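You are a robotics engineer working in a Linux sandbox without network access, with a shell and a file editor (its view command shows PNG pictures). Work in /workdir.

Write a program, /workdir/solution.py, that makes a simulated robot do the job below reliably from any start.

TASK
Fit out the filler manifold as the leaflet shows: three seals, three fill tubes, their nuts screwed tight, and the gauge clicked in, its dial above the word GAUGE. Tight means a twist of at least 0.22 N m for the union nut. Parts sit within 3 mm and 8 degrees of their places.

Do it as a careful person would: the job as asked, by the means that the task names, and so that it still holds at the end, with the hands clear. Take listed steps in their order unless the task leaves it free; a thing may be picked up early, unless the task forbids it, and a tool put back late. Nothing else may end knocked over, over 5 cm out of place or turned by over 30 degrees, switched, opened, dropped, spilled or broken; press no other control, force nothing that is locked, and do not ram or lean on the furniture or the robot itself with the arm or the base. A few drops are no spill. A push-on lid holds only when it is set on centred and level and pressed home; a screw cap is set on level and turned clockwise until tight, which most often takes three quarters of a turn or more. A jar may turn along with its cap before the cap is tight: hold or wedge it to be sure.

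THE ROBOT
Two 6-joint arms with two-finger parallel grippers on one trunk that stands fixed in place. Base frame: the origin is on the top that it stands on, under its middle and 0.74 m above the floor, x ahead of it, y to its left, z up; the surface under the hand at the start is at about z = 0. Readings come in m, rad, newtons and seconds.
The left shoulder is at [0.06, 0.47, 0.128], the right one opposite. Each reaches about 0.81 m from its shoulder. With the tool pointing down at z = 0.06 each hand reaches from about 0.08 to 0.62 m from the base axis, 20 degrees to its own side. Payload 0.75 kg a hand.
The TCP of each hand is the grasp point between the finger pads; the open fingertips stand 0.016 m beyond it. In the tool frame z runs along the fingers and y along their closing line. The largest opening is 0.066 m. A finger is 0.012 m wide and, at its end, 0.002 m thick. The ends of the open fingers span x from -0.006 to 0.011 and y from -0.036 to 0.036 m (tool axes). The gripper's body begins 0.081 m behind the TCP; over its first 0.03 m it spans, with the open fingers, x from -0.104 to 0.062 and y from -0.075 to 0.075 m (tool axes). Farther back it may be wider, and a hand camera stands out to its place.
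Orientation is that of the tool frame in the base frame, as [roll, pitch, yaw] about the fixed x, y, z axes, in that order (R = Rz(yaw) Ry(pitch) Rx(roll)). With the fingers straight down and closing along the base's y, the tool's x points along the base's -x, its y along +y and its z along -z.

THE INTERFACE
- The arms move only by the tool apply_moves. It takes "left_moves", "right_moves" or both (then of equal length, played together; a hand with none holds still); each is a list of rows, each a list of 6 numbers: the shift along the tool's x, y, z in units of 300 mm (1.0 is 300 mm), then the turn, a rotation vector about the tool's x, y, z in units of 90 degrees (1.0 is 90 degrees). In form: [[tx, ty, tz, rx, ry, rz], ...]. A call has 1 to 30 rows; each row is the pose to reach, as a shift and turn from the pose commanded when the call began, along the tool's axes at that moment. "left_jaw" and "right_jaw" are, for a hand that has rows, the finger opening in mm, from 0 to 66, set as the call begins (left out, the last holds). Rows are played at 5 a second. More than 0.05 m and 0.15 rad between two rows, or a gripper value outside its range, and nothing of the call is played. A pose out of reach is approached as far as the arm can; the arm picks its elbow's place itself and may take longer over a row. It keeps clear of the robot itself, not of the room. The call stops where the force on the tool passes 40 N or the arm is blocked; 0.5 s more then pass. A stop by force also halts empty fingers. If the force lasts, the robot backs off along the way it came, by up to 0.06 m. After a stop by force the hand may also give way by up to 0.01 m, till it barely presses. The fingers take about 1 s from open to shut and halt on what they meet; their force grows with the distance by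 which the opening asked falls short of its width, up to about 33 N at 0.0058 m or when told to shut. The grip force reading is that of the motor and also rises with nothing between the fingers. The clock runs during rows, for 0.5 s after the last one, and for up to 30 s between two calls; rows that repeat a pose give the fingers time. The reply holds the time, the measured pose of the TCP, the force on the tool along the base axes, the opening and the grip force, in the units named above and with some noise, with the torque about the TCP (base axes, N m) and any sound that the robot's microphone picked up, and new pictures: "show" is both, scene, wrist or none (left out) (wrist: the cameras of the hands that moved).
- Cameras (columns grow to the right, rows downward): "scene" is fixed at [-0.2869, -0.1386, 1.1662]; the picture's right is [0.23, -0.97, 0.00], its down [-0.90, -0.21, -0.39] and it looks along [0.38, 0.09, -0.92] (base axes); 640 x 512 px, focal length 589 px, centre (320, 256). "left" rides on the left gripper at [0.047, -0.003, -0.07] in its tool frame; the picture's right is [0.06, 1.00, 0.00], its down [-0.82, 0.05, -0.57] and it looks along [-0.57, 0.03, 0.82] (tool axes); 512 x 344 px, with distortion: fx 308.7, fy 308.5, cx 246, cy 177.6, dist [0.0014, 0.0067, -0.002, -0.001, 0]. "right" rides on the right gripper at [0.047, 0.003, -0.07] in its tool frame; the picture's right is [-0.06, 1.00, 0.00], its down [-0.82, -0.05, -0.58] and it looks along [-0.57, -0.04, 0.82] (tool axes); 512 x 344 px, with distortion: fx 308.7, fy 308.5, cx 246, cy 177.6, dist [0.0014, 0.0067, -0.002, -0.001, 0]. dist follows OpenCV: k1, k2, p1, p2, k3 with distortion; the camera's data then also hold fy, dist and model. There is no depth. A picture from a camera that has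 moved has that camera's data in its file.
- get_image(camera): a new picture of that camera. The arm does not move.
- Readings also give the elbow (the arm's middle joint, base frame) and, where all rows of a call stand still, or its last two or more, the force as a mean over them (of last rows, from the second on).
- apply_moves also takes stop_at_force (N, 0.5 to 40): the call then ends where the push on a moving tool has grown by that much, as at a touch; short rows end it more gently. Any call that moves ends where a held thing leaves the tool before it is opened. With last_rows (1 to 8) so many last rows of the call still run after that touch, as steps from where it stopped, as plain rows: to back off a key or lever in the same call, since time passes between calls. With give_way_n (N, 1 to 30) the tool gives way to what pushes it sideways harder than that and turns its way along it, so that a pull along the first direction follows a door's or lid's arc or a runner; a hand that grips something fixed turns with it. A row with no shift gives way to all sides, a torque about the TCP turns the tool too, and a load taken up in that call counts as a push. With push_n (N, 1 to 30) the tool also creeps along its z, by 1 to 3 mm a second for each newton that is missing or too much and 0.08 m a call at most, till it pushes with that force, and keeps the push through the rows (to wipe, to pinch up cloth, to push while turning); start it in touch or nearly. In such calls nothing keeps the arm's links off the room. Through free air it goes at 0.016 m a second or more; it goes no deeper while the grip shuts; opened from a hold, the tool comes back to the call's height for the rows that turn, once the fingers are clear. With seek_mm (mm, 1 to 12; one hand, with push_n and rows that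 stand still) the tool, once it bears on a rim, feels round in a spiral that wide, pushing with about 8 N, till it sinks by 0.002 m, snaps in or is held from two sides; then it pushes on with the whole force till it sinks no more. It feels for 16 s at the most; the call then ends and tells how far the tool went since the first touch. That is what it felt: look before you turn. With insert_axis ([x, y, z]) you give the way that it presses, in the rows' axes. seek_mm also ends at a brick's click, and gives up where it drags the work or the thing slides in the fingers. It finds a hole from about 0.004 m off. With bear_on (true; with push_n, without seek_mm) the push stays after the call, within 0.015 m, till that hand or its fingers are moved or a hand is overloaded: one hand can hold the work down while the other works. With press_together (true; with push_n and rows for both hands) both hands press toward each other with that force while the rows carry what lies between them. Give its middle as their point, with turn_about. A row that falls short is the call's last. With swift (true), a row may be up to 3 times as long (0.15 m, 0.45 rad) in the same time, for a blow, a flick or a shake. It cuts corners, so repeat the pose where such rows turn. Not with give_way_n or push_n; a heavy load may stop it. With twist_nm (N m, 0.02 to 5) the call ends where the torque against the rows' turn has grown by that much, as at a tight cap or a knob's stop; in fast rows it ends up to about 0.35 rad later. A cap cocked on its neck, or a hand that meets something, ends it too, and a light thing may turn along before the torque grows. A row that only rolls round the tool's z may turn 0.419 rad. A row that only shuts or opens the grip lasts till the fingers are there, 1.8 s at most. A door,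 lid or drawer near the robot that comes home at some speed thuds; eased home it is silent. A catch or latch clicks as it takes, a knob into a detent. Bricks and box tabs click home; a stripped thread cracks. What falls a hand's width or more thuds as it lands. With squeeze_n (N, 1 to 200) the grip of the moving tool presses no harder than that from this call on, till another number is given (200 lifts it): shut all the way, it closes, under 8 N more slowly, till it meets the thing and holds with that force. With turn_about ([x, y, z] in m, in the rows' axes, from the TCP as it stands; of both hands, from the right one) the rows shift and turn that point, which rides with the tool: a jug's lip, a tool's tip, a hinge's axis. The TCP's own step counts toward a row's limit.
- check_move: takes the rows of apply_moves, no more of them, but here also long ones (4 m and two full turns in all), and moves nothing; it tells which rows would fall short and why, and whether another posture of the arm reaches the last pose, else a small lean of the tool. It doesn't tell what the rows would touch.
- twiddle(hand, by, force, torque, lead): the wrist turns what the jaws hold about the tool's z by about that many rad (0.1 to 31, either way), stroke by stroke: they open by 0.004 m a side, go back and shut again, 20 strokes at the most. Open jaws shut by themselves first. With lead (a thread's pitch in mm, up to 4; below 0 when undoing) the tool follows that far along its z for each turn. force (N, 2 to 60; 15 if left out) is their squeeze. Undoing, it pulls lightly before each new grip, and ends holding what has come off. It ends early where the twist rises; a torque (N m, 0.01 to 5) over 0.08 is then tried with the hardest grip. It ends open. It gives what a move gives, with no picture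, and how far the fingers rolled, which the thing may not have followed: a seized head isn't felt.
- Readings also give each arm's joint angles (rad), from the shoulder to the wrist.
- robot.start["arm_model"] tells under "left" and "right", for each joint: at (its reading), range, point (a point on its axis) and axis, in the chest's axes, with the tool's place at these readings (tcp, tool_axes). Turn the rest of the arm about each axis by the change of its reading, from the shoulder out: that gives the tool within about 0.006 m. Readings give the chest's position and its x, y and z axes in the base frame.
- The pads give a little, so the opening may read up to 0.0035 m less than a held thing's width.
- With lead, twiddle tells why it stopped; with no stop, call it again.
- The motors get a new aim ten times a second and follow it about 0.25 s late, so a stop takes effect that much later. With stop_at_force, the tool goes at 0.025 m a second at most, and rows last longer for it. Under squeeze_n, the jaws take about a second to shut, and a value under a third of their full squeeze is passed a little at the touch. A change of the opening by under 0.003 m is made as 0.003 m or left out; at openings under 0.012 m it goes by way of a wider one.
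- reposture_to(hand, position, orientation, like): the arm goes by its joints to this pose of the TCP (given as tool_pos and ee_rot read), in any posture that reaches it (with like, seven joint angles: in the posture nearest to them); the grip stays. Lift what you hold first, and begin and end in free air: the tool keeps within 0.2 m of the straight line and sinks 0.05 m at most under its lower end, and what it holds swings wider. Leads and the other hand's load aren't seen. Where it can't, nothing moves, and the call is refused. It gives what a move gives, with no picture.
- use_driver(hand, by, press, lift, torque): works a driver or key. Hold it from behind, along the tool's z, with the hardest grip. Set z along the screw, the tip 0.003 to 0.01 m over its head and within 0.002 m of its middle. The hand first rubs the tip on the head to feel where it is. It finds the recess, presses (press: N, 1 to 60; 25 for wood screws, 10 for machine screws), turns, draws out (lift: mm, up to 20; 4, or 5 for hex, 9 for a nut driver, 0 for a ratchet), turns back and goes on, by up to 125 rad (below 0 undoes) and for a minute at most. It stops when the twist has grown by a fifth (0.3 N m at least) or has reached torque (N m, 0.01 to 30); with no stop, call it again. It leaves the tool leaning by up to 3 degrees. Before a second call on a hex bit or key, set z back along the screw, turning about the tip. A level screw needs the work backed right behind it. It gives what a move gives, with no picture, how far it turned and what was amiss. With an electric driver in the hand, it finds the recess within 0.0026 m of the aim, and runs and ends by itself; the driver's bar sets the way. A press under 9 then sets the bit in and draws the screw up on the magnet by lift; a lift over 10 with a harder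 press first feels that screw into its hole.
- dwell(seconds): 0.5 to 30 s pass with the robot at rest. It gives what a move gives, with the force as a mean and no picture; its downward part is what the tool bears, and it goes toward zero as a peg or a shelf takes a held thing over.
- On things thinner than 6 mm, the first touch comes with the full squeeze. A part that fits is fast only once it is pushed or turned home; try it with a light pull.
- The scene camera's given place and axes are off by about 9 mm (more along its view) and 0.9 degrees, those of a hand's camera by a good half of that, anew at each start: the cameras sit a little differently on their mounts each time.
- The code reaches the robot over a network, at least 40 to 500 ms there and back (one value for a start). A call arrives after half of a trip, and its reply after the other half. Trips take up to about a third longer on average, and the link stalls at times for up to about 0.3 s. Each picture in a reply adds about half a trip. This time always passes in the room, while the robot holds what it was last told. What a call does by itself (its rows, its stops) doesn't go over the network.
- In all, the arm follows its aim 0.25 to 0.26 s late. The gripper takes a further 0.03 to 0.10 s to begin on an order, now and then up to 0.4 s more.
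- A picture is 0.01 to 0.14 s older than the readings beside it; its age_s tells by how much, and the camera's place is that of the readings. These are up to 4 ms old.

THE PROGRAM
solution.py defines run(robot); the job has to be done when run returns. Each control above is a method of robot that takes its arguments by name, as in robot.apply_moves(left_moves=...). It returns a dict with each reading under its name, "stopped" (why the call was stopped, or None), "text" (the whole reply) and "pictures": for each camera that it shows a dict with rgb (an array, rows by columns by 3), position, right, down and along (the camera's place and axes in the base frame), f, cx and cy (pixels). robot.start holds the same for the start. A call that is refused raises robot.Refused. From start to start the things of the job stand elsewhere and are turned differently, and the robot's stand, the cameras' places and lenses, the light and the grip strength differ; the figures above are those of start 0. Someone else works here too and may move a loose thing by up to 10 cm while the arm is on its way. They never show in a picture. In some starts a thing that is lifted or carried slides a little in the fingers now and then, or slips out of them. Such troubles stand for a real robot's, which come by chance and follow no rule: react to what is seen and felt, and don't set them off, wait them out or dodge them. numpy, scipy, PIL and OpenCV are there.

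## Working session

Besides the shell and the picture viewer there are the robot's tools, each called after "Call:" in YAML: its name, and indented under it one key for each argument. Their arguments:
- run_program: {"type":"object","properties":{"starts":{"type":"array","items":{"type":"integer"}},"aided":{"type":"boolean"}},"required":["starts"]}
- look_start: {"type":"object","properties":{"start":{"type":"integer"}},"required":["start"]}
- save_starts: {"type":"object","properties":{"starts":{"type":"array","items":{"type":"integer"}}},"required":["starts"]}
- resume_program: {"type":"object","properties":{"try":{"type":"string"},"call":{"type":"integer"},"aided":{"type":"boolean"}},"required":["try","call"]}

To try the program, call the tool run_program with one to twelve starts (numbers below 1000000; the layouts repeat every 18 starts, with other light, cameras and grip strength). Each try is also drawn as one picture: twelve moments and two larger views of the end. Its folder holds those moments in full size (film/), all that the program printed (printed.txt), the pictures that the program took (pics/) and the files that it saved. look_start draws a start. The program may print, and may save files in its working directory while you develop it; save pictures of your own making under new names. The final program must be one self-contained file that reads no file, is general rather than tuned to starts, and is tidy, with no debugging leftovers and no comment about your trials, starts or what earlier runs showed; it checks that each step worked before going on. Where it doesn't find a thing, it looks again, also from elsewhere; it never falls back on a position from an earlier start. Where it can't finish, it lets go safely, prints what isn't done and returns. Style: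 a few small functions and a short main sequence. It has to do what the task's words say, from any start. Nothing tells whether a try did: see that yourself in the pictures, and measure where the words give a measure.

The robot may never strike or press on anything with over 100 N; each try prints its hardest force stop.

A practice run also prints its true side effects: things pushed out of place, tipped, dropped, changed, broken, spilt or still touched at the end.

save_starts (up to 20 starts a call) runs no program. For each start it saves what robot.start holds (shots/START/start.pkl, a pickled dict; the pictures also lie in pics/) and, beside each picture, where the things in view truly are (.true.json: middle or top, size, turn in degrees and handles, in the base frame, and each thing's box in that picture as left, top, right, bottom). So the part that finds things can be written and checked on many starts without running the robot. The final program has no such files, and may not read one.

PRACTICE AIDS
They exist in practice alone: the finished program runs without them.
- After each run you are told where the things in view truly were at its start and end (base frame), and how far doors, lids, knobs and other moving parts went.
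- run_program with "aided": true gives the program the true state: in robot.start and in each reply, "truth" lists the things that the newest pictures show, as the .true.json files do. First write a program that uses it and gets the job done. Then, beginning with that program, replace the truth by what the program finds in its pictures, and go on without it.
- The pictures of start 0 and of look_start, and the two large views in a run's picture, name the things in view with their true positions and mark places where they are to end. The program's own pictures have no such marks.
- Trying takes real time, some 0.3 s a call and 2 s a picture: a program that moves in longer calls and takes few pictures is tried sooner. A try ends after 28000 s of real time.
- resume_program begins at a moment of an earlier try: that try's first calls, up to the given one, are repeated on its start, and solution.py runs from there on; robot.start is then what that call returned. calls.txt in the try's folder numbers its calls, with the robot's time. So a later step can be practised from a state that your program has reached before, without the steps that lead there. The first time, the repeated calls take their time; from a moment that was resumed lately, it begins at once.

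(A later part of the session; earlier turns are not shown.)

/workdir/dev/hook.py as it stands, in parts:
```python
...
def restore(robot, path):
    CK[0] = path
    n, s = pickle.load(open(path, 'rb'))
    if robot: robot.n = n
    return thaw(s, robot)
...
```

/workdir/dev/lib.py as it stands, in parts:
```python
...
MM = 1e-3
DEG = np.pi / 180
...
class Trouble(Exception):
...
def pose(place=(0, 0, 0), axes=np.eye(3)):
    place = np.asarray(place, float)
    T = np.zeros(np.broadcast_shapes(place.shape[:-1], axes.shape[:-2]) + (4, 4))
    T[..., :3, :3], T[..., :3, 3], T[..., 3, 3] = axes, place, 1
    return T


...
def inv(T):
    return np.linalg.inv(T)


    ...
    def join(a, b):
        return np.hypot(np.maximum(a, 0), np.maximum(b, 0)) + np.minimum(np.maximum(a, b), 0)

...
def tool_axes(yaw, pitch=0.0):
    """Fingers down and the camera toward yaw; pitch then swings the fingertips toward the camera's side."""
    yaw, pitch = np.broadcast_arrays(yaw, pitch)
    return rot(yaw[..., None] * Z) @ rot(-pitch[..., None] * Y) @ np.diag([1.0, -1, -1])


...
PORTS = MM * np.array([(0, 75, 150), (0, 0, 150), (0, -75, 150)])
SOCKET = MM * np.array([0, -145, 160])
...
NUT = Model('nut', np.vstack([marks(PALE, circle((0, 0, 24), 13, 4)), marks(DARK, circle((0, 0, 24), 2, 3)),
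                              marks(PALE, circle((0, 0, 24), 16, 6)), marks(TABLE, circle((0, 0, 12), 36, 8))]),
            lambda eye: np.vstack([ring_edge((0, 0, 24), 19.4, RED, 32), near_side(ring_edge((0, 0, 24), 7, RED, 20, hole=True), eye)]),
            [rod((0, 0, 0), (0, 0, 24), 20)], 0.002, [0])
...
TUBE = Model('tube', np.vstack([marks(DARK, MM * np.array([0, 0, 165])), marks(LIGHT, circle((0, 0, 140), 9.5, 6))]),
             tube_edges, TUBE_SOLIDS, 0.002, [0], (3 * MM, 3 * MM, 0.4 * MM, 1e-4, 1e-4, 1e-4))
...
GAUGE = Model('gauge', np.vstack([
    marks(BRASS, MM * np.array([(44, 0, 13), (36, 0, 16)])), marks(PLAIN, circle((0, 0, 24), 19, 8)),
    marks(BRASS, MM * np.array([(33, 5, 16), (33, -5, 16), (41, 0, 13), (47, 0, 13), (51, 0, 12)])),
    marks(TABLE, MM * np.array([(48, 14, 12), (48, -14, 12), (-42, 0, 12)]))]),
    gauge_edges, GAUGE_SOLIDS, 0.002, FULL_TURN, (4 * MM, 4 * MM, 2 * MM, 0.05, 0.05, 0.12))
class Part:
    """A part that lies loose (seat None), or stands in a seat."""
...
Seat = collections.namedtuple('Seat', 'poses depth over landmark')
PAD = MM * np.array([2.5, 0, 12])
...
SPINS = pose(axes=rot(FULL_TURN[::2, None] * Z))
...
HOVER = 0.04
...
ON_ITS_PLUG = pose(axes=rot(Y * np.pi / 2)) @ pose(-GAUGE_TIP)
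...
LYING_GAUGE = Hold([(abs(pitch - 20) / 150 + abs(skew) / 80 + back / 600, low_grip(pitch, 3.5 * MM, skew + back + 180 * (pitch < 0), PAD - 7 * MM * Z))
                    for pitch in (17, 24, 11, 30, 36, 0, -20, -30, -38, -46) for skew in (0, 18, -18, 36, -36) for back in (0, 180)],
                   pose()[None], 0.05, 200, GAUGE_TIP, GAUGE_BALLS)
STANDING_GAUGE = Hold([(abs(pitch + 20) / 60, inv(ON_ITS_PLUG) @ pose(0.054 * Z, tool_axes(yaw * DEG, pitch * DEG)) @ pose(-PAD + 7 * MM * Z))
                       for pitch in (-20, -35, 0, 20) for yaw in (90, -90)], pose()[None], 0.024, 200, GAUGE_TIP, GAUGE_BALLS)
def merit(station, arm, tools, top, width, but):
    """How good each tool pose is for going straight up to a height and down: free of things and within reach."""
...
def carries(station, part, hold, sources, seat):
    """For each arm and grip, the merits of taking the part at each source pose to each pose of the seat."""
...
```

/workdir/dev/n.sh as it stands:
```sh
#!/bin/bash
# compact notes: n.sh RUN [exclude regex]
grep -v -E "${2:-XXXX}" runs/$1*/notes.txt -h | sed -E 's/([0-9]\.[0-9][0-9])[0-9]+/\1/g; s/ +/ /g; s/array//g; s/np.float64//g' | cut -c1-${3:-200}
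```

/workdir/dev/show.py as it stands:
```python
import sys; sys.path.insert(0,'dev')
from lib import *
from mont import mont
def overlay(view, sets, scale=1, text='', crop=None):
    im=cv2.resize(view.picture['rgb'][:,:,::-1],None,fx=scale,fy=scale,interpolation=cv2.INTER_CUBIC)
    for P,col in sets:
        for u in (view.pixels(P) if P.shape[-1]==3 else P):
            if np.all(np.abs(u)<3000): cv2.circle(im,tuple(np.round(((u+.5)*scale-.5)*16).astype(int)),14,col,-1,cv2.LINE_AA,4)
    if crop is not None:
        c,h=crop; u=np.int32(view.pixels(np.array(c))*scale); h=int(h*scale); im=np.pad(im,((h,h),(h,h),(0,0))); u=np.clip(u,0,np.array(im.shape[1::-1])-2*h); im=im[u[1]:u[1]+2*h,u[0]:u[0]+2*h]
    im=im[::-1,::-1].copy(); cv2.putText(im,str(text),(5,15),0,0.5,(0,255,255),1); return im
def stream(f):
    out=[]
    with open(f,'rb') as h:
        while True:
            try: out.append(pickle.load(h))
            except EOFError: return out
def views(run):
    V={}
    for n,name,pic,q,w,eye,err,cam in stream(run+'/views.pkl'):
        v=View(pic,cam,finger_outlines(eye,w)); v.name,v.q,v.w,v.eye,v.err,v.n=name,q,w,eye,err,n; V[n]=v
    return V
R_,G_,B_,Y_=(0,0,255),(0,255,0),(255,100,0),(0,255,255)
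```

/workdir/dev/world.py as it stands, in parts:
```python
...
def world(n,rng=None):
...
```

View /workdir/v/m.png

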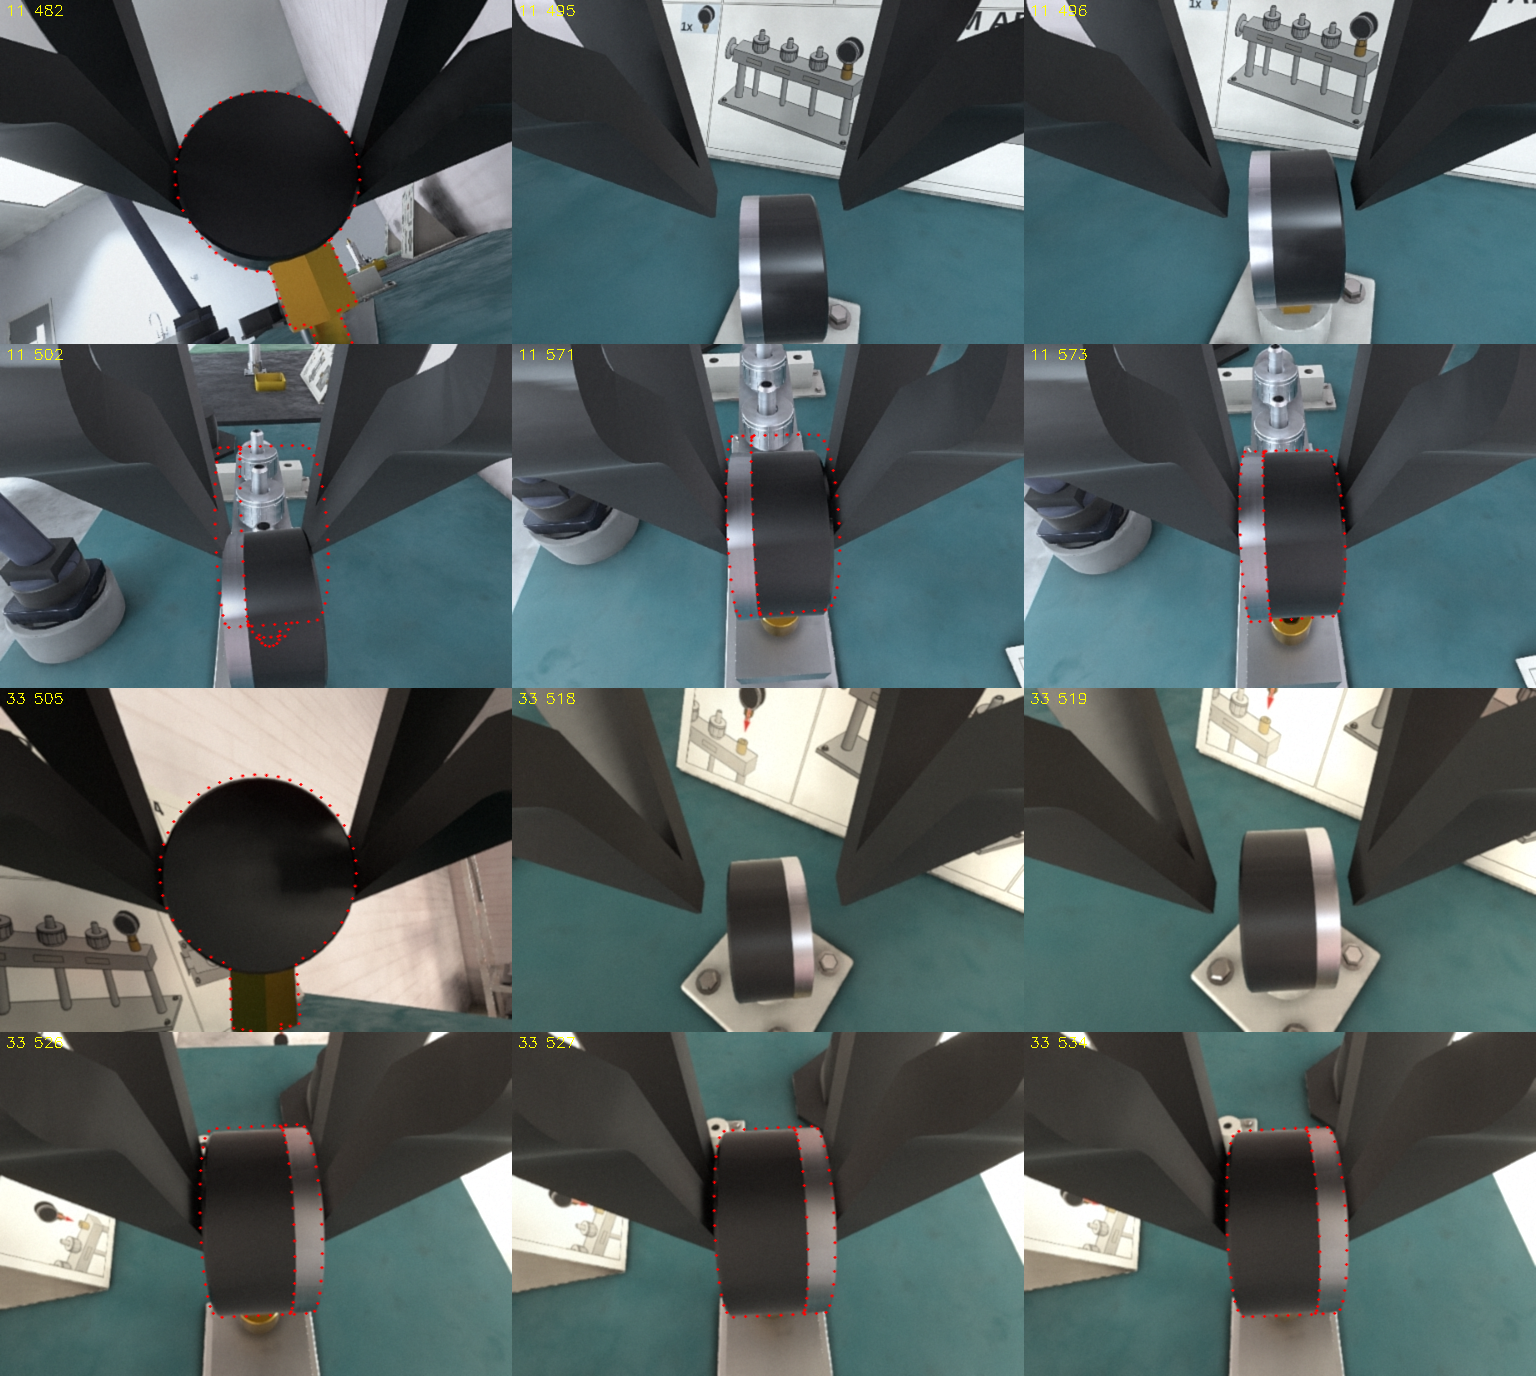

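```bash
cd /workdir; cat > dev/y6.py <<'E'
import re,glob,sys,numpy as np
np.set_printoptions(precision=1,suppress=True,linewidth=200)
for run in sorted(glob.glob(sys.argv[1])):
    step='';out=[];last=None
    for l in open(run+'/notes.txt'):
        if '=====' in l: step=l.split()[3][:4] if 'the nut' not in l else l.split()[2][:3]
        if '] drift' in l:
            v=[float(x) for x in re.findall(r'-?\d+\.?\d*(?:e-?\d+)?',l.split('drift')[1])]
            if v[0]>0.7 and max(v[4:6])<0.45 and step!=last: out.append('%s %.1f,%.1f,%.1f'%(step,*v[1:4])); last=step if step not in('seal','tube') else None
    print(run[-2:],' | '.join(out[:16]))
E
python3 dev/y6.py 'runs/028*'; grep -H "seated?" runs/028*/notes.txt | sed -E 's/runs.028_//; s/.notes.txt//; s/([0-9]\.[0-9])[0-9]+([ \]])/\1\2/g; s/ +/ /g' | awk '{print}' | cut -c1-150 | head -60
```

```text
11 seal -0.1,0.7,0.2 | seal 0.2,0.4,-0.2 | seal 0.1,0.6,0.3 | seal 0.1,-0.1,0.4 | seal -0.2,-0.8,0.4 | tube 0.4,0.0,0.6 | set 0.0,0.6,0.7
12 seal -0.1,-0.2,0.2
19 seal 0.0,0.8,0.7 | seal 0.1,0.3,-0.1 | seal 0.7,-2.4,3.6 | seal -0.1,-0.3,0.4 | seal -0.0,0.2,0.4 | seal 0.0,-0.0,0.3 | seal 0.1,-0.4,0.7 | seal 0.1,-0.0,0.4 | tube -0.9,0.0,0.0
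20 seal -0.4,0.9,0.8 | seal 0.5,0.4,1.0 | seal -0.0,0.0,0.5 | seal -0.4,0.4,0.3 | seal -0.3,-0.5,0.2 | tube -2.6,-0.2,-0.2 | tube -0.3,-0.6,0.4
21 seal 0.4,-0.2,0.1 | seal 0.1,-0.6,0.4 | seal 0.3,-0.5,0.7 | tube -0.1,-0.5,0.3 | tube 0.6,-0.2,0.6 | tube 0.7,-0.1,0.8 | set -0.2,0.8,1.0
23 seal 0.1,0.2,0.0 | seal -0.2,0.3,-0.2 | seal -0.2,0.8,-0.2 | seal 0.1,0.6,0.4 | seal 0.1,0.2,0.6 | tube 0.2,-0.4,0.0 | set -0.4,-0.1,-0.4
24 seal -0.4,0.2,-0.1 | seal -0.0,0.4,-0.3 | seal 0.1,0.8,0.7 | seal 0.4,0.4,0.7 | seal 0.1,0.4,0.6 | seal 0.2,-0.6,0.3 | seal -0.4,-0.5,0.1 | seal -0.1,-0.0,-0.1 | tube -0.2,0.7,0.3 | tube -0.2,-0.8,0.6
27 seal 0.0,0.2,-0.2 | seal 0.1,0.1,0.2 | seal -0.5,0.1,0.2 | seal -0.6,-0.6,-0.4 | seal -0.3,-0.2,-0.0 | seal -0.4,1.0,0.5 | tube 1.5,0.3,0.1 | tube -0.2,0.7,1.0 | tube -0.0,0.7,1.3 | tube -0.1,0.5,1.0 | tube -0.0,0.5,1.0 | tube 0.2,0.4,0.7 | tube 0.6,0.4,-0.2 | tube 0.5,0.3,0.1 | tube -0.0,1.7,-0.2 | tube -0.5,0.2,0.6
31 seal -0.3,0.7,0.3 | seal -0.0,1.1,1.8 | seal -1.7,-2.4,4.0 | seal -0.0,0.2,0.4 | seal 0.0,0.2,0.3 | seal 0.1,0.3,0.6 | seal 0.4,-0.3,0.3 | seal -1.2,-1.4,2.7 | seal 0.2,0.2,0.5 | tube -0.3,0.6,0.6
33 seal 0.3,-0.1,0.3 | seal 0.3,-0.2,0.6 | seal -0.3,0.7,0.5 | tube -0.6,-0.4,0.2 | tube -0.2,-0.2,0.5
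34 seal -0.0,0.5,0.3 | seal -0.2,-1.0,1.7 | seal -0.0,-0.4,0.4 | seal 0.4,0.2,-0.1
35 seal 0.3,0.4,0.2 | seal -0.1,-0.1,0.2 | seal -0.1,0.4,0.4 | seal -0.1,0.4,0.7 | tube -0.6,0.2,0.0 | tube -0.5,0.0,0.0 | tube -0.5,-0.2,0.0 | tube -0.5,0.3,0.1 | tube -0.4,0.2,-0.0 | tube -0.3,-0.2,-0.0 | tube -0.4,0.2,0.0
start11:[64] seated? 0.9747 [-0.478 0.052 -0.381 39.791 36.842 0. ] ([0.21, 0.065, 0.153], 0, -75.0)
start11:[81] seated? 1.0 [-0.756 -0.016 0.319 30.978 14.05 -0. ] ([0.209, -0.085, 0.153], 0, -96.0)
start11:[109] seated? 0.9494 [ 0.403 0.776 -0.334 -21.993 30.787 0. ] ([0.21, -0.011, 0.153], 0, 149.0)
start12:[73] seated? 0.9394 [-0.374 0.544 -0.184 33.076 13.851 0. ] ([0.21, 0.065, 0.153], 0, 50.0)
start12:[89] seated? 0.9143 [ -0.793 -0.233 0.251 -35.298 25.991 -0. ] ([0.21, -0.084, 0.153], 0, -122.0)
start12:[103] seated? 0.831 [ -0.811 0.126 -0.794 -41.606 37.815 -0. ] ([0.211, -0.01, 0.153], 0, -82.0)
start19:[65] seated? 0.9692 [ 0.395 0.069 0.28 42.907 25.884 -0. ] ([0.21, 0.065, 0.153], 0, -65.0)
start19:[84] seated? 0.9365 [ 0.566 0.59 1.836 106.08 -121.757 -0. ] ([0.21, -0.086, 0.155], 8, 97.0)
start19:[108] seated? 0.9351 [ -0.756 -0.521 -1.515 -19.949 77.353 -0. ] ([0.21, -0.085, 0.153], 0, 95.0)
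start19:[127] seated? 0.9846 [ 0.255 -0.568 0.622 47.729 0.787 -0. ] ([0.21, -0.01, 0.153], 0, -93.0)
start20:[65] seated? 0.974 [-0.362 0.195 -0.336 1.661 51.39 -0. ] ([0.21, 0.065, 0.153], 0, -70.0)
start20:[82] seated? 1.0 [ -0.156 -0.361 -0.451 -54.214 13.535 0. ] ([0.21, -0.085, 0.153], 0, -135.0)
start20:[102] seated? 1.0 [ -0.217 -0.896 0.014 -31.312 39.664 -0. ] ([0.21, -0.01, 0.153], 0, -97.0)
start21:[85] seated? 0.9701 [ -0.565 -0.433 -0.192 -23.389 56.49 -0. ] ([0.211, 0.015, 0.153], 0, -154.0)
start21:[99] seated? 0.9714 [ -0.578 0.076 -0.289 -32.543 55.47 -0. ] ([0.21, -0.135, 0.153], 0, -78.0)
start21:[117] seated? 0.9538 [-0.108 -0.174 1.289 25.846 5.801 -0. ] ([0.21, -0.06, 0.153], 0, 15.0)
start21:[133] seated? 1.0 [ 0.003 0.432 0.049 29.663 10.045 0. ] ([0.21, -0.06, 0.153], 0, 20.0)
start23:[68] seated? 0.9857 [-0.866 -0.336 -0.014 30.436 59.962 0. ] ([0.16, 0.015, 0.153], 0, 135.0)
start23:[86] seated? 1.0 [ -0.864 -0.241 1.282 69.745 -26.086 0. ] ([0.16, -0.135, 0.153], 0, -105.0)
start23:[105] seated? 1.0 [-0.456 0.193 0.19 45.249 18.077 -0. ] ([0.16, -0.135, 0.153], 0, -106.0)
start23:[130] seated? 0.9394 [ -0.119 0.307 -0.615 -55.14 45.91 0. ] ([0.16, -0.061, 0.153], 0, 35.0)
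start24:[73] seated? 0.9437 [-0.451 0.748 0.579 12.074 28.949 0. ] ([0.21, 0.064, 0.153], 0, 125.0)
start24:[89] seated? 1.0 [-0.69 0.481 -0.263 39.459 14.48 -0. ] ([0.209, -0.085, 0.153], 0, 176.0)
start24:[108] seated? 0.3968 [ -3.925 0.45 0.832 30.327 196.105 0. ] ([0.208, -0.011, 0.155], 10, 61.0)
start24:[133] seated? 0.8769 [-1.766 0.38 -1.599 25.282 48.53 -0. ] ([0.211, -0.01, 0.153], 0, 62.0)
start24:[173] seated? 0.9692 [-0.036 0.207 0.116 45.123 42.451 0. ] ([0.21, -0.01, 0.153], 0, 63.0)
start27:[80] seated? 0.5735 [ 0.134 -0.934 0.006 -86.356 -117.074 -0. ] ([0.06, 0.115, 0.153], 0, -154.0)
start27:[97] seated? 0.9189 [ -0.998 -0.402 -0.316 -33.623 69.585 0. ] ([0.06, 0.114, 0.153], 0, -154.0)
start27:[112] seated? 0.9841 [ -0.527 -0.009 0.416 -34.754 44.346 0. ] ([0.06, -0.035, 0.153], 0, -157.0)
start27:[127] seated? 0.9385 [ 0.513 -0.294 0.573 31.522 11.886 0. ] ([0.06, 0.04, 0.153], 0, -106.0)
start31:[62] seated? 0.9865 [ -0.982 0.026 -1.809 -14.876 75.171 0. ] ([0.21, 0.115, 0.153], 0, 4.0)
start31:[79] seated? 0.5781 [ -1.272 1.104 1.085 6.328 -160.585 -0. ] ([0.21, -0.036, 0.155], 8, 135.0)
start31:[103] seated? 0.9701 [ 0.691 -0.137 0.163 20.95 49.448 -0. ] ([0.209, -0.035, 0.153], 0, 145.0)
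start31:[123] seated? 0.8413 [-0.915 -0.196 0.284 34.873 34.791 0. ] ([0.21, 0.041, 0.153], 0, 125.0)
start33:[65] seated? 0.9552 [-0.868 0.129 0.095 31.546 17.124 -0. ] ([0.209, 0.065, 0.153], 0, 88.0)
start33:[85] seated? 0.9844 [-0.467 0.305 0.294 24.82 25.199 -0. ] ([0.209, -0.085, 0.153], 0, 11.0)
start33:[102] seated? 0.9385 [ -0.483 -0.269 -0.151 -41.688 24.719 0. ] ([0.21, -0.01, 0.153], 0, -136.0)
start34:[63] seated? 0.8824 [-0.501 -0.121 -0.652 14.168 23.483 0. ] ([0.21, 0.115, 0.153], 0, -101.0)
start34:[83] seated? 0.9733 [ -0.263 0.071 -1.075 -12.599 55.587 0. ] ([0.21, -0.035, 0.153], 0, 9.0)
start34:[101] seated? 0.9692 [ -0.251 0.146 0.96 -16.283 14.818 0. ] ([0.21, 0.04, 0.153], 0, 95.0)
start35:[65] seated? 0.8676 [ 0.083 -0.033 -0.558 37.681 27.206 -0. ] ([0.21, 0.065, 0.153], 0, -14.0)
start35:[86] seated? 0.9692 [ -0.762 -0.224 -0.125 -57.903 8.936 0. ] ([0.21, -0.086, 0.153], 0, -65.0)
start35:[108] seated? 0.9697 [ -0.89 -0.041 0.287 -17.113 22.814 0. ] ([0.209, -0.01, 0.153], 0, -178.0)
```

```bash
cd /workdir; for s in 21 11 33 20; do echo "#### $s"; dev/n.sh 028_start$s 'sight|solve|  down|CHECK|\] eye|fixture|survey|^ |settle|sink|again|shut|in hand|plan' 250 | awk '/===== setting/{p=1} /===== the gauge/{p=0} p' | cut -c1-230| head -42; done
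```

```text
#### 21
[229] ===== setting the nut of head 1
[240] drift 0.65 [-0.95 -0.32 1.31] [0.24 1.52 1.06]
[249] down [ 0.01 0.97 -1.93]
[251] ===== tightening the nut of head 1
[255] drift 0.59 [0.17 0.05 0.14] [0.21 0.81 0.86]
[268] stroke 5.18 [(0.09, (0.9)), (0.06, (1.3)), (0.09, (1.2)), (0.07, (0.7))]
[281] stroke 5.19 [(0.07, (1.9)), (0.08, (1.7)), (0.07, (1.5)), (0.08, (1.1))]
[292] stroke 5.18 [(0.09, (1.5)), (0.04, (2.0)), (0.13, (1.9)), (0.03, (1.1))]
[304] apply_moves TEXT ['stopped in row 1 (left hand): the force on the tool passed its limit at 45 N (the readings are from after the stop); the commanded pose is now the measured one'] stopped in row 1 (left hand): the force on 
[304] TROUBLE tighten_nut the left arm was held up: stopped in row 1 (left hand): the force on the tool passed its limit at 45 N (the readings are from after the stop); the commanded pose is now the measured one
[309] drift 0.63 [ 0.23 0.13 -0.05] [0.15 0.73 0.84]
[317] stroke 1.28 [(0.24, (3.9))]
[328] stroke 0.02 [(0.6, (1.1))]
[328] tight 0.20 0.6
[329] ===== setting the nut of head 3
[340] drift 0.96 [-0.19 0.83 0.96] [0.25 0.36 0.72 ]
[350] down [ 0.47 -0.57 -0.46]
[352] ===== tightening the nut of head 3
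[353] drift 0.91 [-0.51 -0.27 -0.48] [0.15 0.64 0.58]
[363] stroke 5.19 [(0.04, (1.7)), (0.1, (2.5)), (0.02, (2.7)), (0.1, (1.6))]
[378] stroke 5.18 [(0.08, (2.2)), (0.07, (3.5)), (0.04, (3.3)), (0.04, (1.8))]
[389] stroke 5.19 [(0.01, (1.6)), (0.07, (2.4)), (0.04, (2.2)), (0.02, (1.4))]
[400] stroke 3.86 [(0.02, (1.6)), (0.07, (2.9)), (0.32, (1.9))]
[408] stroke 0.04 [(0.55, (0.8))]
[408] tight 3.10 0.55
[409] ===== setting the nut of head 2
[417] drift 0.57 [-2.25 -0.35 0.49] [0.32 1.39 1.06]
[432] down [ 2.30 -0.20 -0.21]
[434] ===== tightening the nut of head 2
[436] drift 0.95 [-0.50 -0.00 -0.37] [0.17 2. 0.72]
[446] stroke 5.19 [(0.07, (1.3)), (0.07, (2.2)), (0.06, (2.4)), (0.1, (1.6))]
[457] stroke 5.19 [(0.04, (1.3)), (0.09, (1.5)), (0.03, (1.5)), (0.07, (1.2))]
[472] stroke 5.19 [(0.02, (2.0)), (0.08, (2.9)), (0.06, (3.3)), (0.06, (2.0))]
[483] stroke 3.86 [(0.07, (0.8)), (0.03, (1.4)), (0.33, (1.0))]
[491] stroke 0.04 [(0.44, (0.3))]
[491] tight 3.10 0.44
#### 11
[205] ===== setting the nut of head 1
[217] drift 0.86 [0.14 0.00 0.11] [0.57 2. 1.33 ]
[229] down [-0.16 0.23 0.34]
[231] ===== tightening the nut of head 1
[233] drift 0.68 [-0.68 0.55 0.42] [0.14 0.75 0.88]
[243] stroke 5.18 [(0.08, (2.1)), (0.07, (2.0)), (0.06, (1.4)), (0.08, (0.7))]
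[255] stroke 5.18 [(0.07, (1.5)), (0.09, (1.6)), (0.07, (1.4)), (0.06, (0.9))]
[266] stroke 5.19 [(0.08, (2.5)), (0.09, (2.8)), (0.06, (2.1)), (0.08, (0.3))]
[276] stroke 3.87 [(0.09, (2.3)), (0.08, (2.4)), (0.21, (1.1))]
[284] stroke 0.04 [(0.5, (1.0))]
[284] tight 3.10 0.5
[285] ===== setting the nut of head 3
[295] drift 0.94 [0.00 0.63 0.67] [0.15 0.24 0.33]
[309] down [ 0.58 -0.25 -1.32]
[311] ===== tightening the nut of head 3
[313] drift 1.0 [-0.02 0.33 0.19] [0.20 0.97 0.73]
[323] stroke 5.19 [(0.06, (0.7)), (0.05, (0.5)), (0.07, (0.7)), (0.08, (0.8))]
[335] stroke 5.18 [(0.07, (0.5)), (0.0, (0.5)), (0.07, (0.9)), (0.09, (0.9))]
[346] stroke 5.19 [(0.1, (0.5)), (0.09, (1.2)), (0.05, (1.3)), (0.08, (1.1))]
[356] apply_moves TEXT ['stopped in row 4 (right hand): the force on the tool passed its limit at 54 N (the readings are from after the stop); the commanded pose is now the measured one'] stopped in row 4 (right hand): the force o
[356] TROUBLE tighten_nut the right arm was held up: stopped in row 4 (right hand): the force on the tool passed its limit at 54 N (the readings are from after the stop); the commanded pose is now the measured one
[361] drift 1.0 [-0.10 0.31 0.24] [0.20 0.98 0.73 ]
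[370] stroke 2.30 [(0.18, (2.5)), (0.16, (1.0)), (0.36, (4.0))]
[378] stroke 0.03 [(0.53, (0.7))]
[378] tight 0.37 0.53
[379] ===== setting the nut of head 2
[388] drift 0.74 [-0.21 -1.63 0.08 ] [0.24 1.14 0.82]
[404] down [-0.00 0.64 2.33]
[406] ===== tightening the nut of head 2
[410] drift 0.67 [-0.72 -0.00 1.44] [0.2 2. 1.00]
[421] stroke 5.19 [(0.12, (1.7)), (0.08, (1.3)), (0.05, (1.0)), (0.04, (0.3))]
[432] stroke 5.18 [(0.08, (1.0)), (0.04, (0.8)), (0.05, (1.5)), (0.08, (1.9))]
[443] stroke 5.19 [(0.04, (1.5)), (0.11, (1.4)), (0.05, (1.0)), (0.06, (0.5))]
[454] stroke 3.86 [(0.05, (0.8)), (0.09, (0.5)), (0.45, (0.8))]
[467] stroke 0.19 [(0.01, (1.2)), (0.37, (1.2)), (0.38, (1.3)), (0.54, (1.3))]
[467] tight 3.12 0.54
#### 33
[213] ===== setting the nut of head 1
[222] drift 0.8 [ 0.03 -0.37 -0.24 ] [0.18 1.29 0.94]
[236] down [ 0.10 -0.31 0.55]
[238] ===== tightening the nut of head 1
[241] drift 0.70 [-0.14 0.42 -0.15] [0.18 0.70 0.82 ]
[251] stroke 5.19 [(0.04, (1.4)), (0.05, (2.0)), (0.08, (1.8)), (0.02, (1.1))]
[262] stroke 5.19 [(0.07, (1.5)), (0.08, (2.1)), (0.06, (1.9)), (0.03, (1.2))]
[273] stroke 5.18 [(0.11, (1.6)), (0.11, (2.3)), (0.1, (2.0)), (0.06, (1.0))]
[284] stroke 3.86 [(0.03, (1.6)), (0.06, (2.3)), (0.33, (1.2))]
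[294] stroke 0.07 [(0.39, (0.5)), (0.47, (0.9))]
[294] tight 3.10 0.47
[295] ===== setting the nut of head 3
[305] drift 0.57 [ 0.40 -0. 0.15] [0.52 2. 1.37 ]
[317] down [-0.10 0.21 1.00]
[319] ===== tightening the nut of head 3
[322] drift 1.0 [0.13 0.29 0.14] [0.18 0.95 0.67]
[332] stroke 5.19 [(0.03, (0.2)), (0.05, (0.9)), (0.02, (0.9)), (0.0, (0.7))]
[344] stroke 5.19 [(0.04, (0.7)), (0.01, (0.9)), (0.09, (1.2)), (0.08, (0.9))]
[356] stroke 5.19 [(0.06, (0.6)), (0.06, (1.3)), (0.01, (1.4)), (0.09, (1.0))]
[366] stroke 3.86 [(0.13, (0.6)), (0.07, (1.1)), (0.29, (0.8))]
[374] stroke 0.04 [(0.48, (0.4))]
[374] tight 3.10 0.48
[375] ===== setting the nut of head 2
[383] drift 0.78 [ 0.13 -0. 0.12] [0.59 2. 1.35]
[396] down [ 0.04 -0.17 2.09]
[398] ===== tightening the nut of head 2
[402] drift 0.77 [-0.45 -0.62 0.26] [0.11 1.24 0.61]
[412] stroke 5.18 [(0.07, (0.4)), (0.06, (0.6)), (0.07, (0.5)), (0.06, (0.2))]
[423] stroke 5.19 [(0.09, (0.7)), (0.05, (0.9)), (0.05, (0.3)), (0.06, (0.1))]
[434] stroke 5.18 [(0.08, (0.3)), (0.06, (0.3)), (0.03, (0.7)), (0.06, (0.7))]
[447] apply_moves TEXT ['stopped in row 1 (left hand): the force on the tool passed its limit at 57 N (the readings are from after the stop); the commanded pose is now the measured one'] stopped in row 1 (left hand): the force on 
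[447] TROUBLE tighten_nut the left arm was held up: stopped in row 1 (left hand): the force on the tool passed its limit at 57 N (the readings are from after the stop); the commanded pose is now the measured one
[452] drift 0.67 [-0.30 -0.56 -0.07] [0.16 1.24 0.68]
[458] apply_moves TEXT ['stopped in row 5 (left hand): the held thing left the tool; the commanded pose is now the measured one'] stopped in row 5 (left hand): the held thing left the tool; the commanded pose is now the measured o
[458] TROUBLE tighten_nut the left arm was held up: stopped in row 5 (left hand): the held thing left the tool; the commanded pose is now the measured one
[461] drift 0.75 [-0.29 -0.50 0.08] [0.11 1.24 0.65]
[470] stroke 1.26 [(0.33, (3.5))]
[479] stroke 0.02 [(0.62, (0.7))]
[479] tight 0.20 0.62
#### 20
[245] ===== setting the nut of head 1
[257] drift 0.93 [-0.17 -0.20 -0.11] [0.22 0.63 0.81]
[270] down [-0.13 0.44 0.13]
[272] ===== tightening the nut of head 1
[275] drift 0.62 [-0.19 -0.10 0.56] [0.19 0.78 0.86 ]
[289] stroke 5.18 [(0.1, (1.0)), (0.05, (0.5)), (0.05, (0.4)), (0.1, (0.9))]
[300] stroke 5.19 [(0.03, (0.9)), (0.09, (0.8)), (0.05, (0.5)), (0.07, (0.5))]
[312] stroke 5.19 [(0.08, (1.4)), (0.05, (1.2)), (0.08, (0.8)), (0.09, (0.6))]
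[322] stroke 3.85 [(0.05, (1.1)), (0.07, (1.1)), (0.25, (6.4))]
[334] stroke 0.24 [(0.35, (0.3)), (0.21, (0.3)), (0.21, (0.3)), (0.08, (0.3)), (0.43, (0.4))]
[334] tight 3.13 0.43
[335] ===== setting the nut of head 3
[347] drift 0.80 [0.25 0.00 0.03] [0.61 2. 1.31]
[364] down [0.10 0.47 0.43]
[366] ===== tightening the nut of head 3
[368] drift 0.94 [0.07 0.40 0.44] [0.20 1.03 0.73]
[379] stroke 5.19 [(0.04, (0.4)), (0.0, (0.5)), (0.07, (0.5)), (0.03, (0.6))]
[391] stroke 5.19 [(0.05, (0.9)), (0.1, (0.9)), (0.08, (1.1)), (0.0, (0.7))]
[404] stroke 5.19 [(0.07, (0.3)), (0.09, (0.8)), (0.04, (0.8)), (0.07, (0.6))]
[414] stroke 3.86 [(0.09, (0.3)), (0.03, (0.7)), (0.37, (7.0))]
[427] stroke 0.23 [(0.25, (0.6)), (0.21, (0.4)), (0.04, (0.4)), (0.39, (0.4)), (0.51, (0.7))]
[427] tight 3.13 0.51
[428] ===== setting the nut of head 2
[437] TROUBLE fit_nut the right arm fell short
[447] TROUBLE fit_nut the right arm fell short
[456] drift 0.80 [0.03 0. 0.09] [0.61 2. 1.32]
[472] down [0.00 0.43 0.95]
[474] ===== tightening the nut of head 2
[476] drift 1.0 [0.06 0.16 0.18] [0.19 1.49 0.74]
[486] stroke 5.18 [(0.04, (0.6)), (0.05, (0.9)), (0.07, (1.2)), (0.06, (0.9))]
[501] stroke 5.19 [(0.07, (0.8)), (0.05, (1.5)), (0.1, (1.2)), (0.04, (0.6))]
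[515] stroke 5.19 [(0.07, (0.5)), (0.06, (0.5)), (0.04, (0.6)), (0.08, (0.6))]
[525] apply_moves TEXT ['stopped in row 3 (right hand): the held thing left the tool; the commanded pose is now the measured one'] stopped in row 3 (right hand): the held thing left the tool; the commanded pose is now the measured
[525] TROUBLE tighten_nut the right arm was held up: stopped in row 3 (right hand): the held thing left the tool; the commanded pose is now the measured one
[530] drift 0.97 [-0.01 0.64 0.23] [0.20 1.42 0.80]
[541] stroke 1.25 [(0.33, (10.8))]
[552] stroke 0.03 [(0.55, (0.8))]
[552] tight 0.20 0.55
```

```bash
cd /workdir; cat > dev/p8.py <<'E'
from world import *
lib.note=lambda *a:None
import glob
errs=[[a.errors for a in restore(None,run+'/s1.ck').arms] for run in sorted(glob.glob('runs/028*'))]
P=(-20,-28,-36,-44,-52,-60,70,80,90)
print('      ',' '.join('%6d'%p for p in P))
for n in (0,3,5,9,13,16):
  for e in errs[n%4:n%4+8:5]:
    st=world(n)
    for a,x in zip(st.arms,e): a.errors=x
    tubes=[p for p in st.parts if p.model is TUBE]
    st.parts=[Part(TUBE,st.manifold@pose(p-0.1265*Z)) for p in PORTS]+[Part(NUT,st.manifold@pose(p-0.007*Z)) for p in PORTS]
    socket = Seat((st.manifold @ pose(SOCKET - 0.0135 * Z) @ ON_ITS_PLUG)[None], 0.0135, HOVER, None)
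    ss=Seat(st.stand @ pose(15.6 * MM * Z) @ SPINS @ ON_ITS_PLUG, 0.015, HOVER, None)
    g=Part(GAUGE,ss.poses[0],ss); st.parts.append(g)
    for yaw in (90,-90):
      row=[]
      for p in P:
        hold=STANDING_GAUGE._replace(grips=[(0,inv(ON_ITS_PLUG) @ pose(0.054 * Z, tool_axes(yaw * DEG, p * DEG)) @ pose(-PAD + 7 * MM * Z))])
        r=[(m.max(),(m[:,0]>-1).mean()) for arm,grip,m in carries(st,g,hold,ss.poses,socket)]
        row.append(max([(-9,0)]+r))
      print('L%-2d %3d'%(n,yaw),' '.join('%4.1f/%d'%(x,f*9.9) for x,f in row))
E
time python3 dev/p8.py
```

```text
          -20    -28    -36    -44    -52    -60     70     80     90
L0   90 -0.8/8 -9.0/0 -9.0/0 -9.0/0 -9.0/0 -9.0/0 -9.0/0 -9.0/0 -9.0/0
L0  -90 -0.0/9 -0.0/9 -0.1/9 -0.1/8 -0.1/6 -0.1/5 -9.0/0 -9.0/0 -9.0/0
L0   90 -0.7/8 -9.0/0 -9.0/0 -9.0/0 -9.0/0 -9.0/0 -9.0/0 -9.0/0 -9.0/0
L0  -90 -0.0/9 -0.0/9 -0.1/9 -0.1/8 -0.1/6 -0.1/5 -9.0/0 -9.0/0 -9.0/0
L3   90 -0.2/9 -9.0/0 -9.0/0 -9.0/0 -9.0/0 -9.0/0 -9.0/0 -9.0/0 -9.0/0
L3  -90 -0.0/9 -0.0/9 -0.1/8 -0.1/7 -0.1/6 -0.1/5 -9.0/0 -9.0/0 -9.0/0
L3   90 -0.2/9 -9.0/0 -9.0/0 -9.0/0 -9.0/0 -9.0/0 -9.0/0 -9.0/0 -9.0/0
L3  -90 -0.0/9 -0.0/9 -0.1/8 -0.1/7 -0.1/6 -0.1/5 -9.0/0 -9.0/0 -9.0/0
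L5   90 -0.9/1 -9.0/0 -9.0/0 -9.0/0 -9.0/0 -9.0/0 -9.0/0 -9.0/0 -9.0/0
L5  -90 -0.1/3 -0.1/3 -0.1/3 -0.1/3 -0.1/3 -0.1/3 -9.0/0 -9.0/0 -9.0/0
L5   90 -1.0/0 -9.0/0 -9.0/0 -9.0/0 -9.0/0 -9.0/0 -9.0/0 -9.0/0 -9.0/0
L5  -90 -0.1/3 -0.1/3 -0.1/3 -0.1/3 -0.1/3 -0.1/3 -9.0/0 -9.0/0 -9.0/0
L9   90 -9.0/0 -9.0/0 -9.0/0 -9.0/0 -9.0/0 -9.0/0 -9.0/0 -9.0/0 -9.0/0
L9  -90 -0.1/2 -0.1/2 -0.1/3 -0.1/3 -0.6/3 -9.0/0 -9.0/0 -9.0/0 -9.0/0
L9   90 -9.0/0 -9.0/0 -9.0/0 -9.0/0 -9.0/0 -9.0/0 -9.0/0 -9.0/0 -9.0/0
L9  -90 -0.1/2 -0.1/2 -0.1/3 -0.1/2 -0.5/2 -9.0/0 -9.0/0 -9.0/0 -9.0/0
L13  90 -9.0/0 -9.0/0 -9.0/0 -9.0/0 -9.0/0 -9.0/0 -9.0/0 -9.0/0 -9.0/0
L13 -90 -0.0/9 -0.0/8 -0.1/8 -0.1/8 -0.1/7 -0.1/6 -9.0/0 -9.0/0 -9.0/0
L13  90 -9.0/0 -9.0/0 -9.0/0 -9.0/0 -9.0/0 -9.0/0 -9.0/0 -9.0/0 -9.0/0
L13 -90 -0.0/8 -0.0/8 -0.1/8 -0.1/8 -0.1/7 -0.1/6 -9.0/0 -9.0/0 -9.0/0
L16  90 -9.0/0 -9.0/0 -9.0/0 -9.0/0 -9.0/0 -9.0/0 -9.0/0 -9.0/0 -9.0/0
L16 -90 -0.0/9 -0.0/9 -0.1/9 -0.1/8 -0.1/7 -0.1/6 -9.0/0 -9.0/0 -9.0/0
L16  90 -9.0/0 -9.0/0 -9.0/0 -9.0/0 -9.0/0 -9.0/0 -9.0/0 -9.0/0 -9.0/0
L16 -90 -0.0/9 -0.0/9 -0.1/9 -0.1/8 -0.1/7 -0.1/6 -9.0/0 -9.0/0 -9.0/0
real	0m4.225s
user	0m3.933s
sys	0m0.236s
```

```bash
cd /workdir; cat > dev/p9.py <<'E'
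from world import *
lib.note=lambda *a:None
import glob
errs=[[a.errors for a in restore(None,run+'/s1.ck').arms] for run in sorted(glob.glob('runs/028*'))]
ch=lambda m:''.join('.' if x<-5 else str(int(min(9,-x*8))) for x in m)
for n in (0,3,5,9,13):
  for e in errs[n%4:n%4+8:5]:
    st=world(n)
    for a,x in zip(st.arms,e): a.errors=x
    st.parts=[Part(TUBE,st.manifold@pose(p-0.1265*Z)) for p in PORTS]+[Part(NUT,st.manifold@pose(p-0.007*Z)) for p in PORTS]
    socket = Seat((st.manifold @ pose(SOCKET - 0.0135 * Z) @ ON_ITS_PLUG)[None], 0.0135, HOVER, None)
    ss=Seat(st.stand @ pose(15.6 * MM * Z) @ SPINS @ ON_ITS_PLUG, 0.015, HOVER, None)
    g=Part(GAUGE,ss.poses[0],ss); st.parts.append(g)
    hold=STANDING_GAUGE._replace(grips=[(0,inv(ON_ITS_PLUG) @ pose(0.054 * Z, tool_axes(-90 * DEG, p * DEG)) @ pose(-PAD + 7 * MM * Z)) for p in (-30,-38,-46)])
    second=np.max([np.full(36,-9)]+[m[:,0] for arm,grip,m in carries(st,g,hold,ss.poses,socket)],0)
    first=np.max([merit(st,st.right,ss.poses@grip,HOVER,0.066,g)-c for c,grip in LYING_GAUGE.grips],0)
    print('L%-2d'%n,ch(first),ch(second),'%.2f'%(first+second).max())
E
time python3 dev/p9.py
```

```text
L0  7...7320000000037...8764210000000023 1110000000000000000000000023...42111 -0.10
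L0  7...7320000000047...8764210000000023 1110000000000000000000000024...42111 -0.10
L3  ...742200000011235665332100000012257 111000001110000000000000124...421111 -0.13
L3  ...742200000012224665322100000012257 11100000111100000000000012....421111 -0.14
L5  ......96410011236...6552221102689... 12.................20000124....42111 -0.43
L5  ......96410011236...6552222112689... 12.................20000124....43211 -0.43
L9  9............98631222222222222221256 4310016..................7100124.... -0.41
L9  9............98631222222222322221256 .321015..................6100123.... -0.45
L13 237.95310000000001333333331000000000 11100000000111000000000000013....311 -0.07
L13 237.95210000000001433333332100000000 11100000000011000000000000013....421 -0.07
real	0m6.733s
user	0m6.667s
sys	0m0.110s
```

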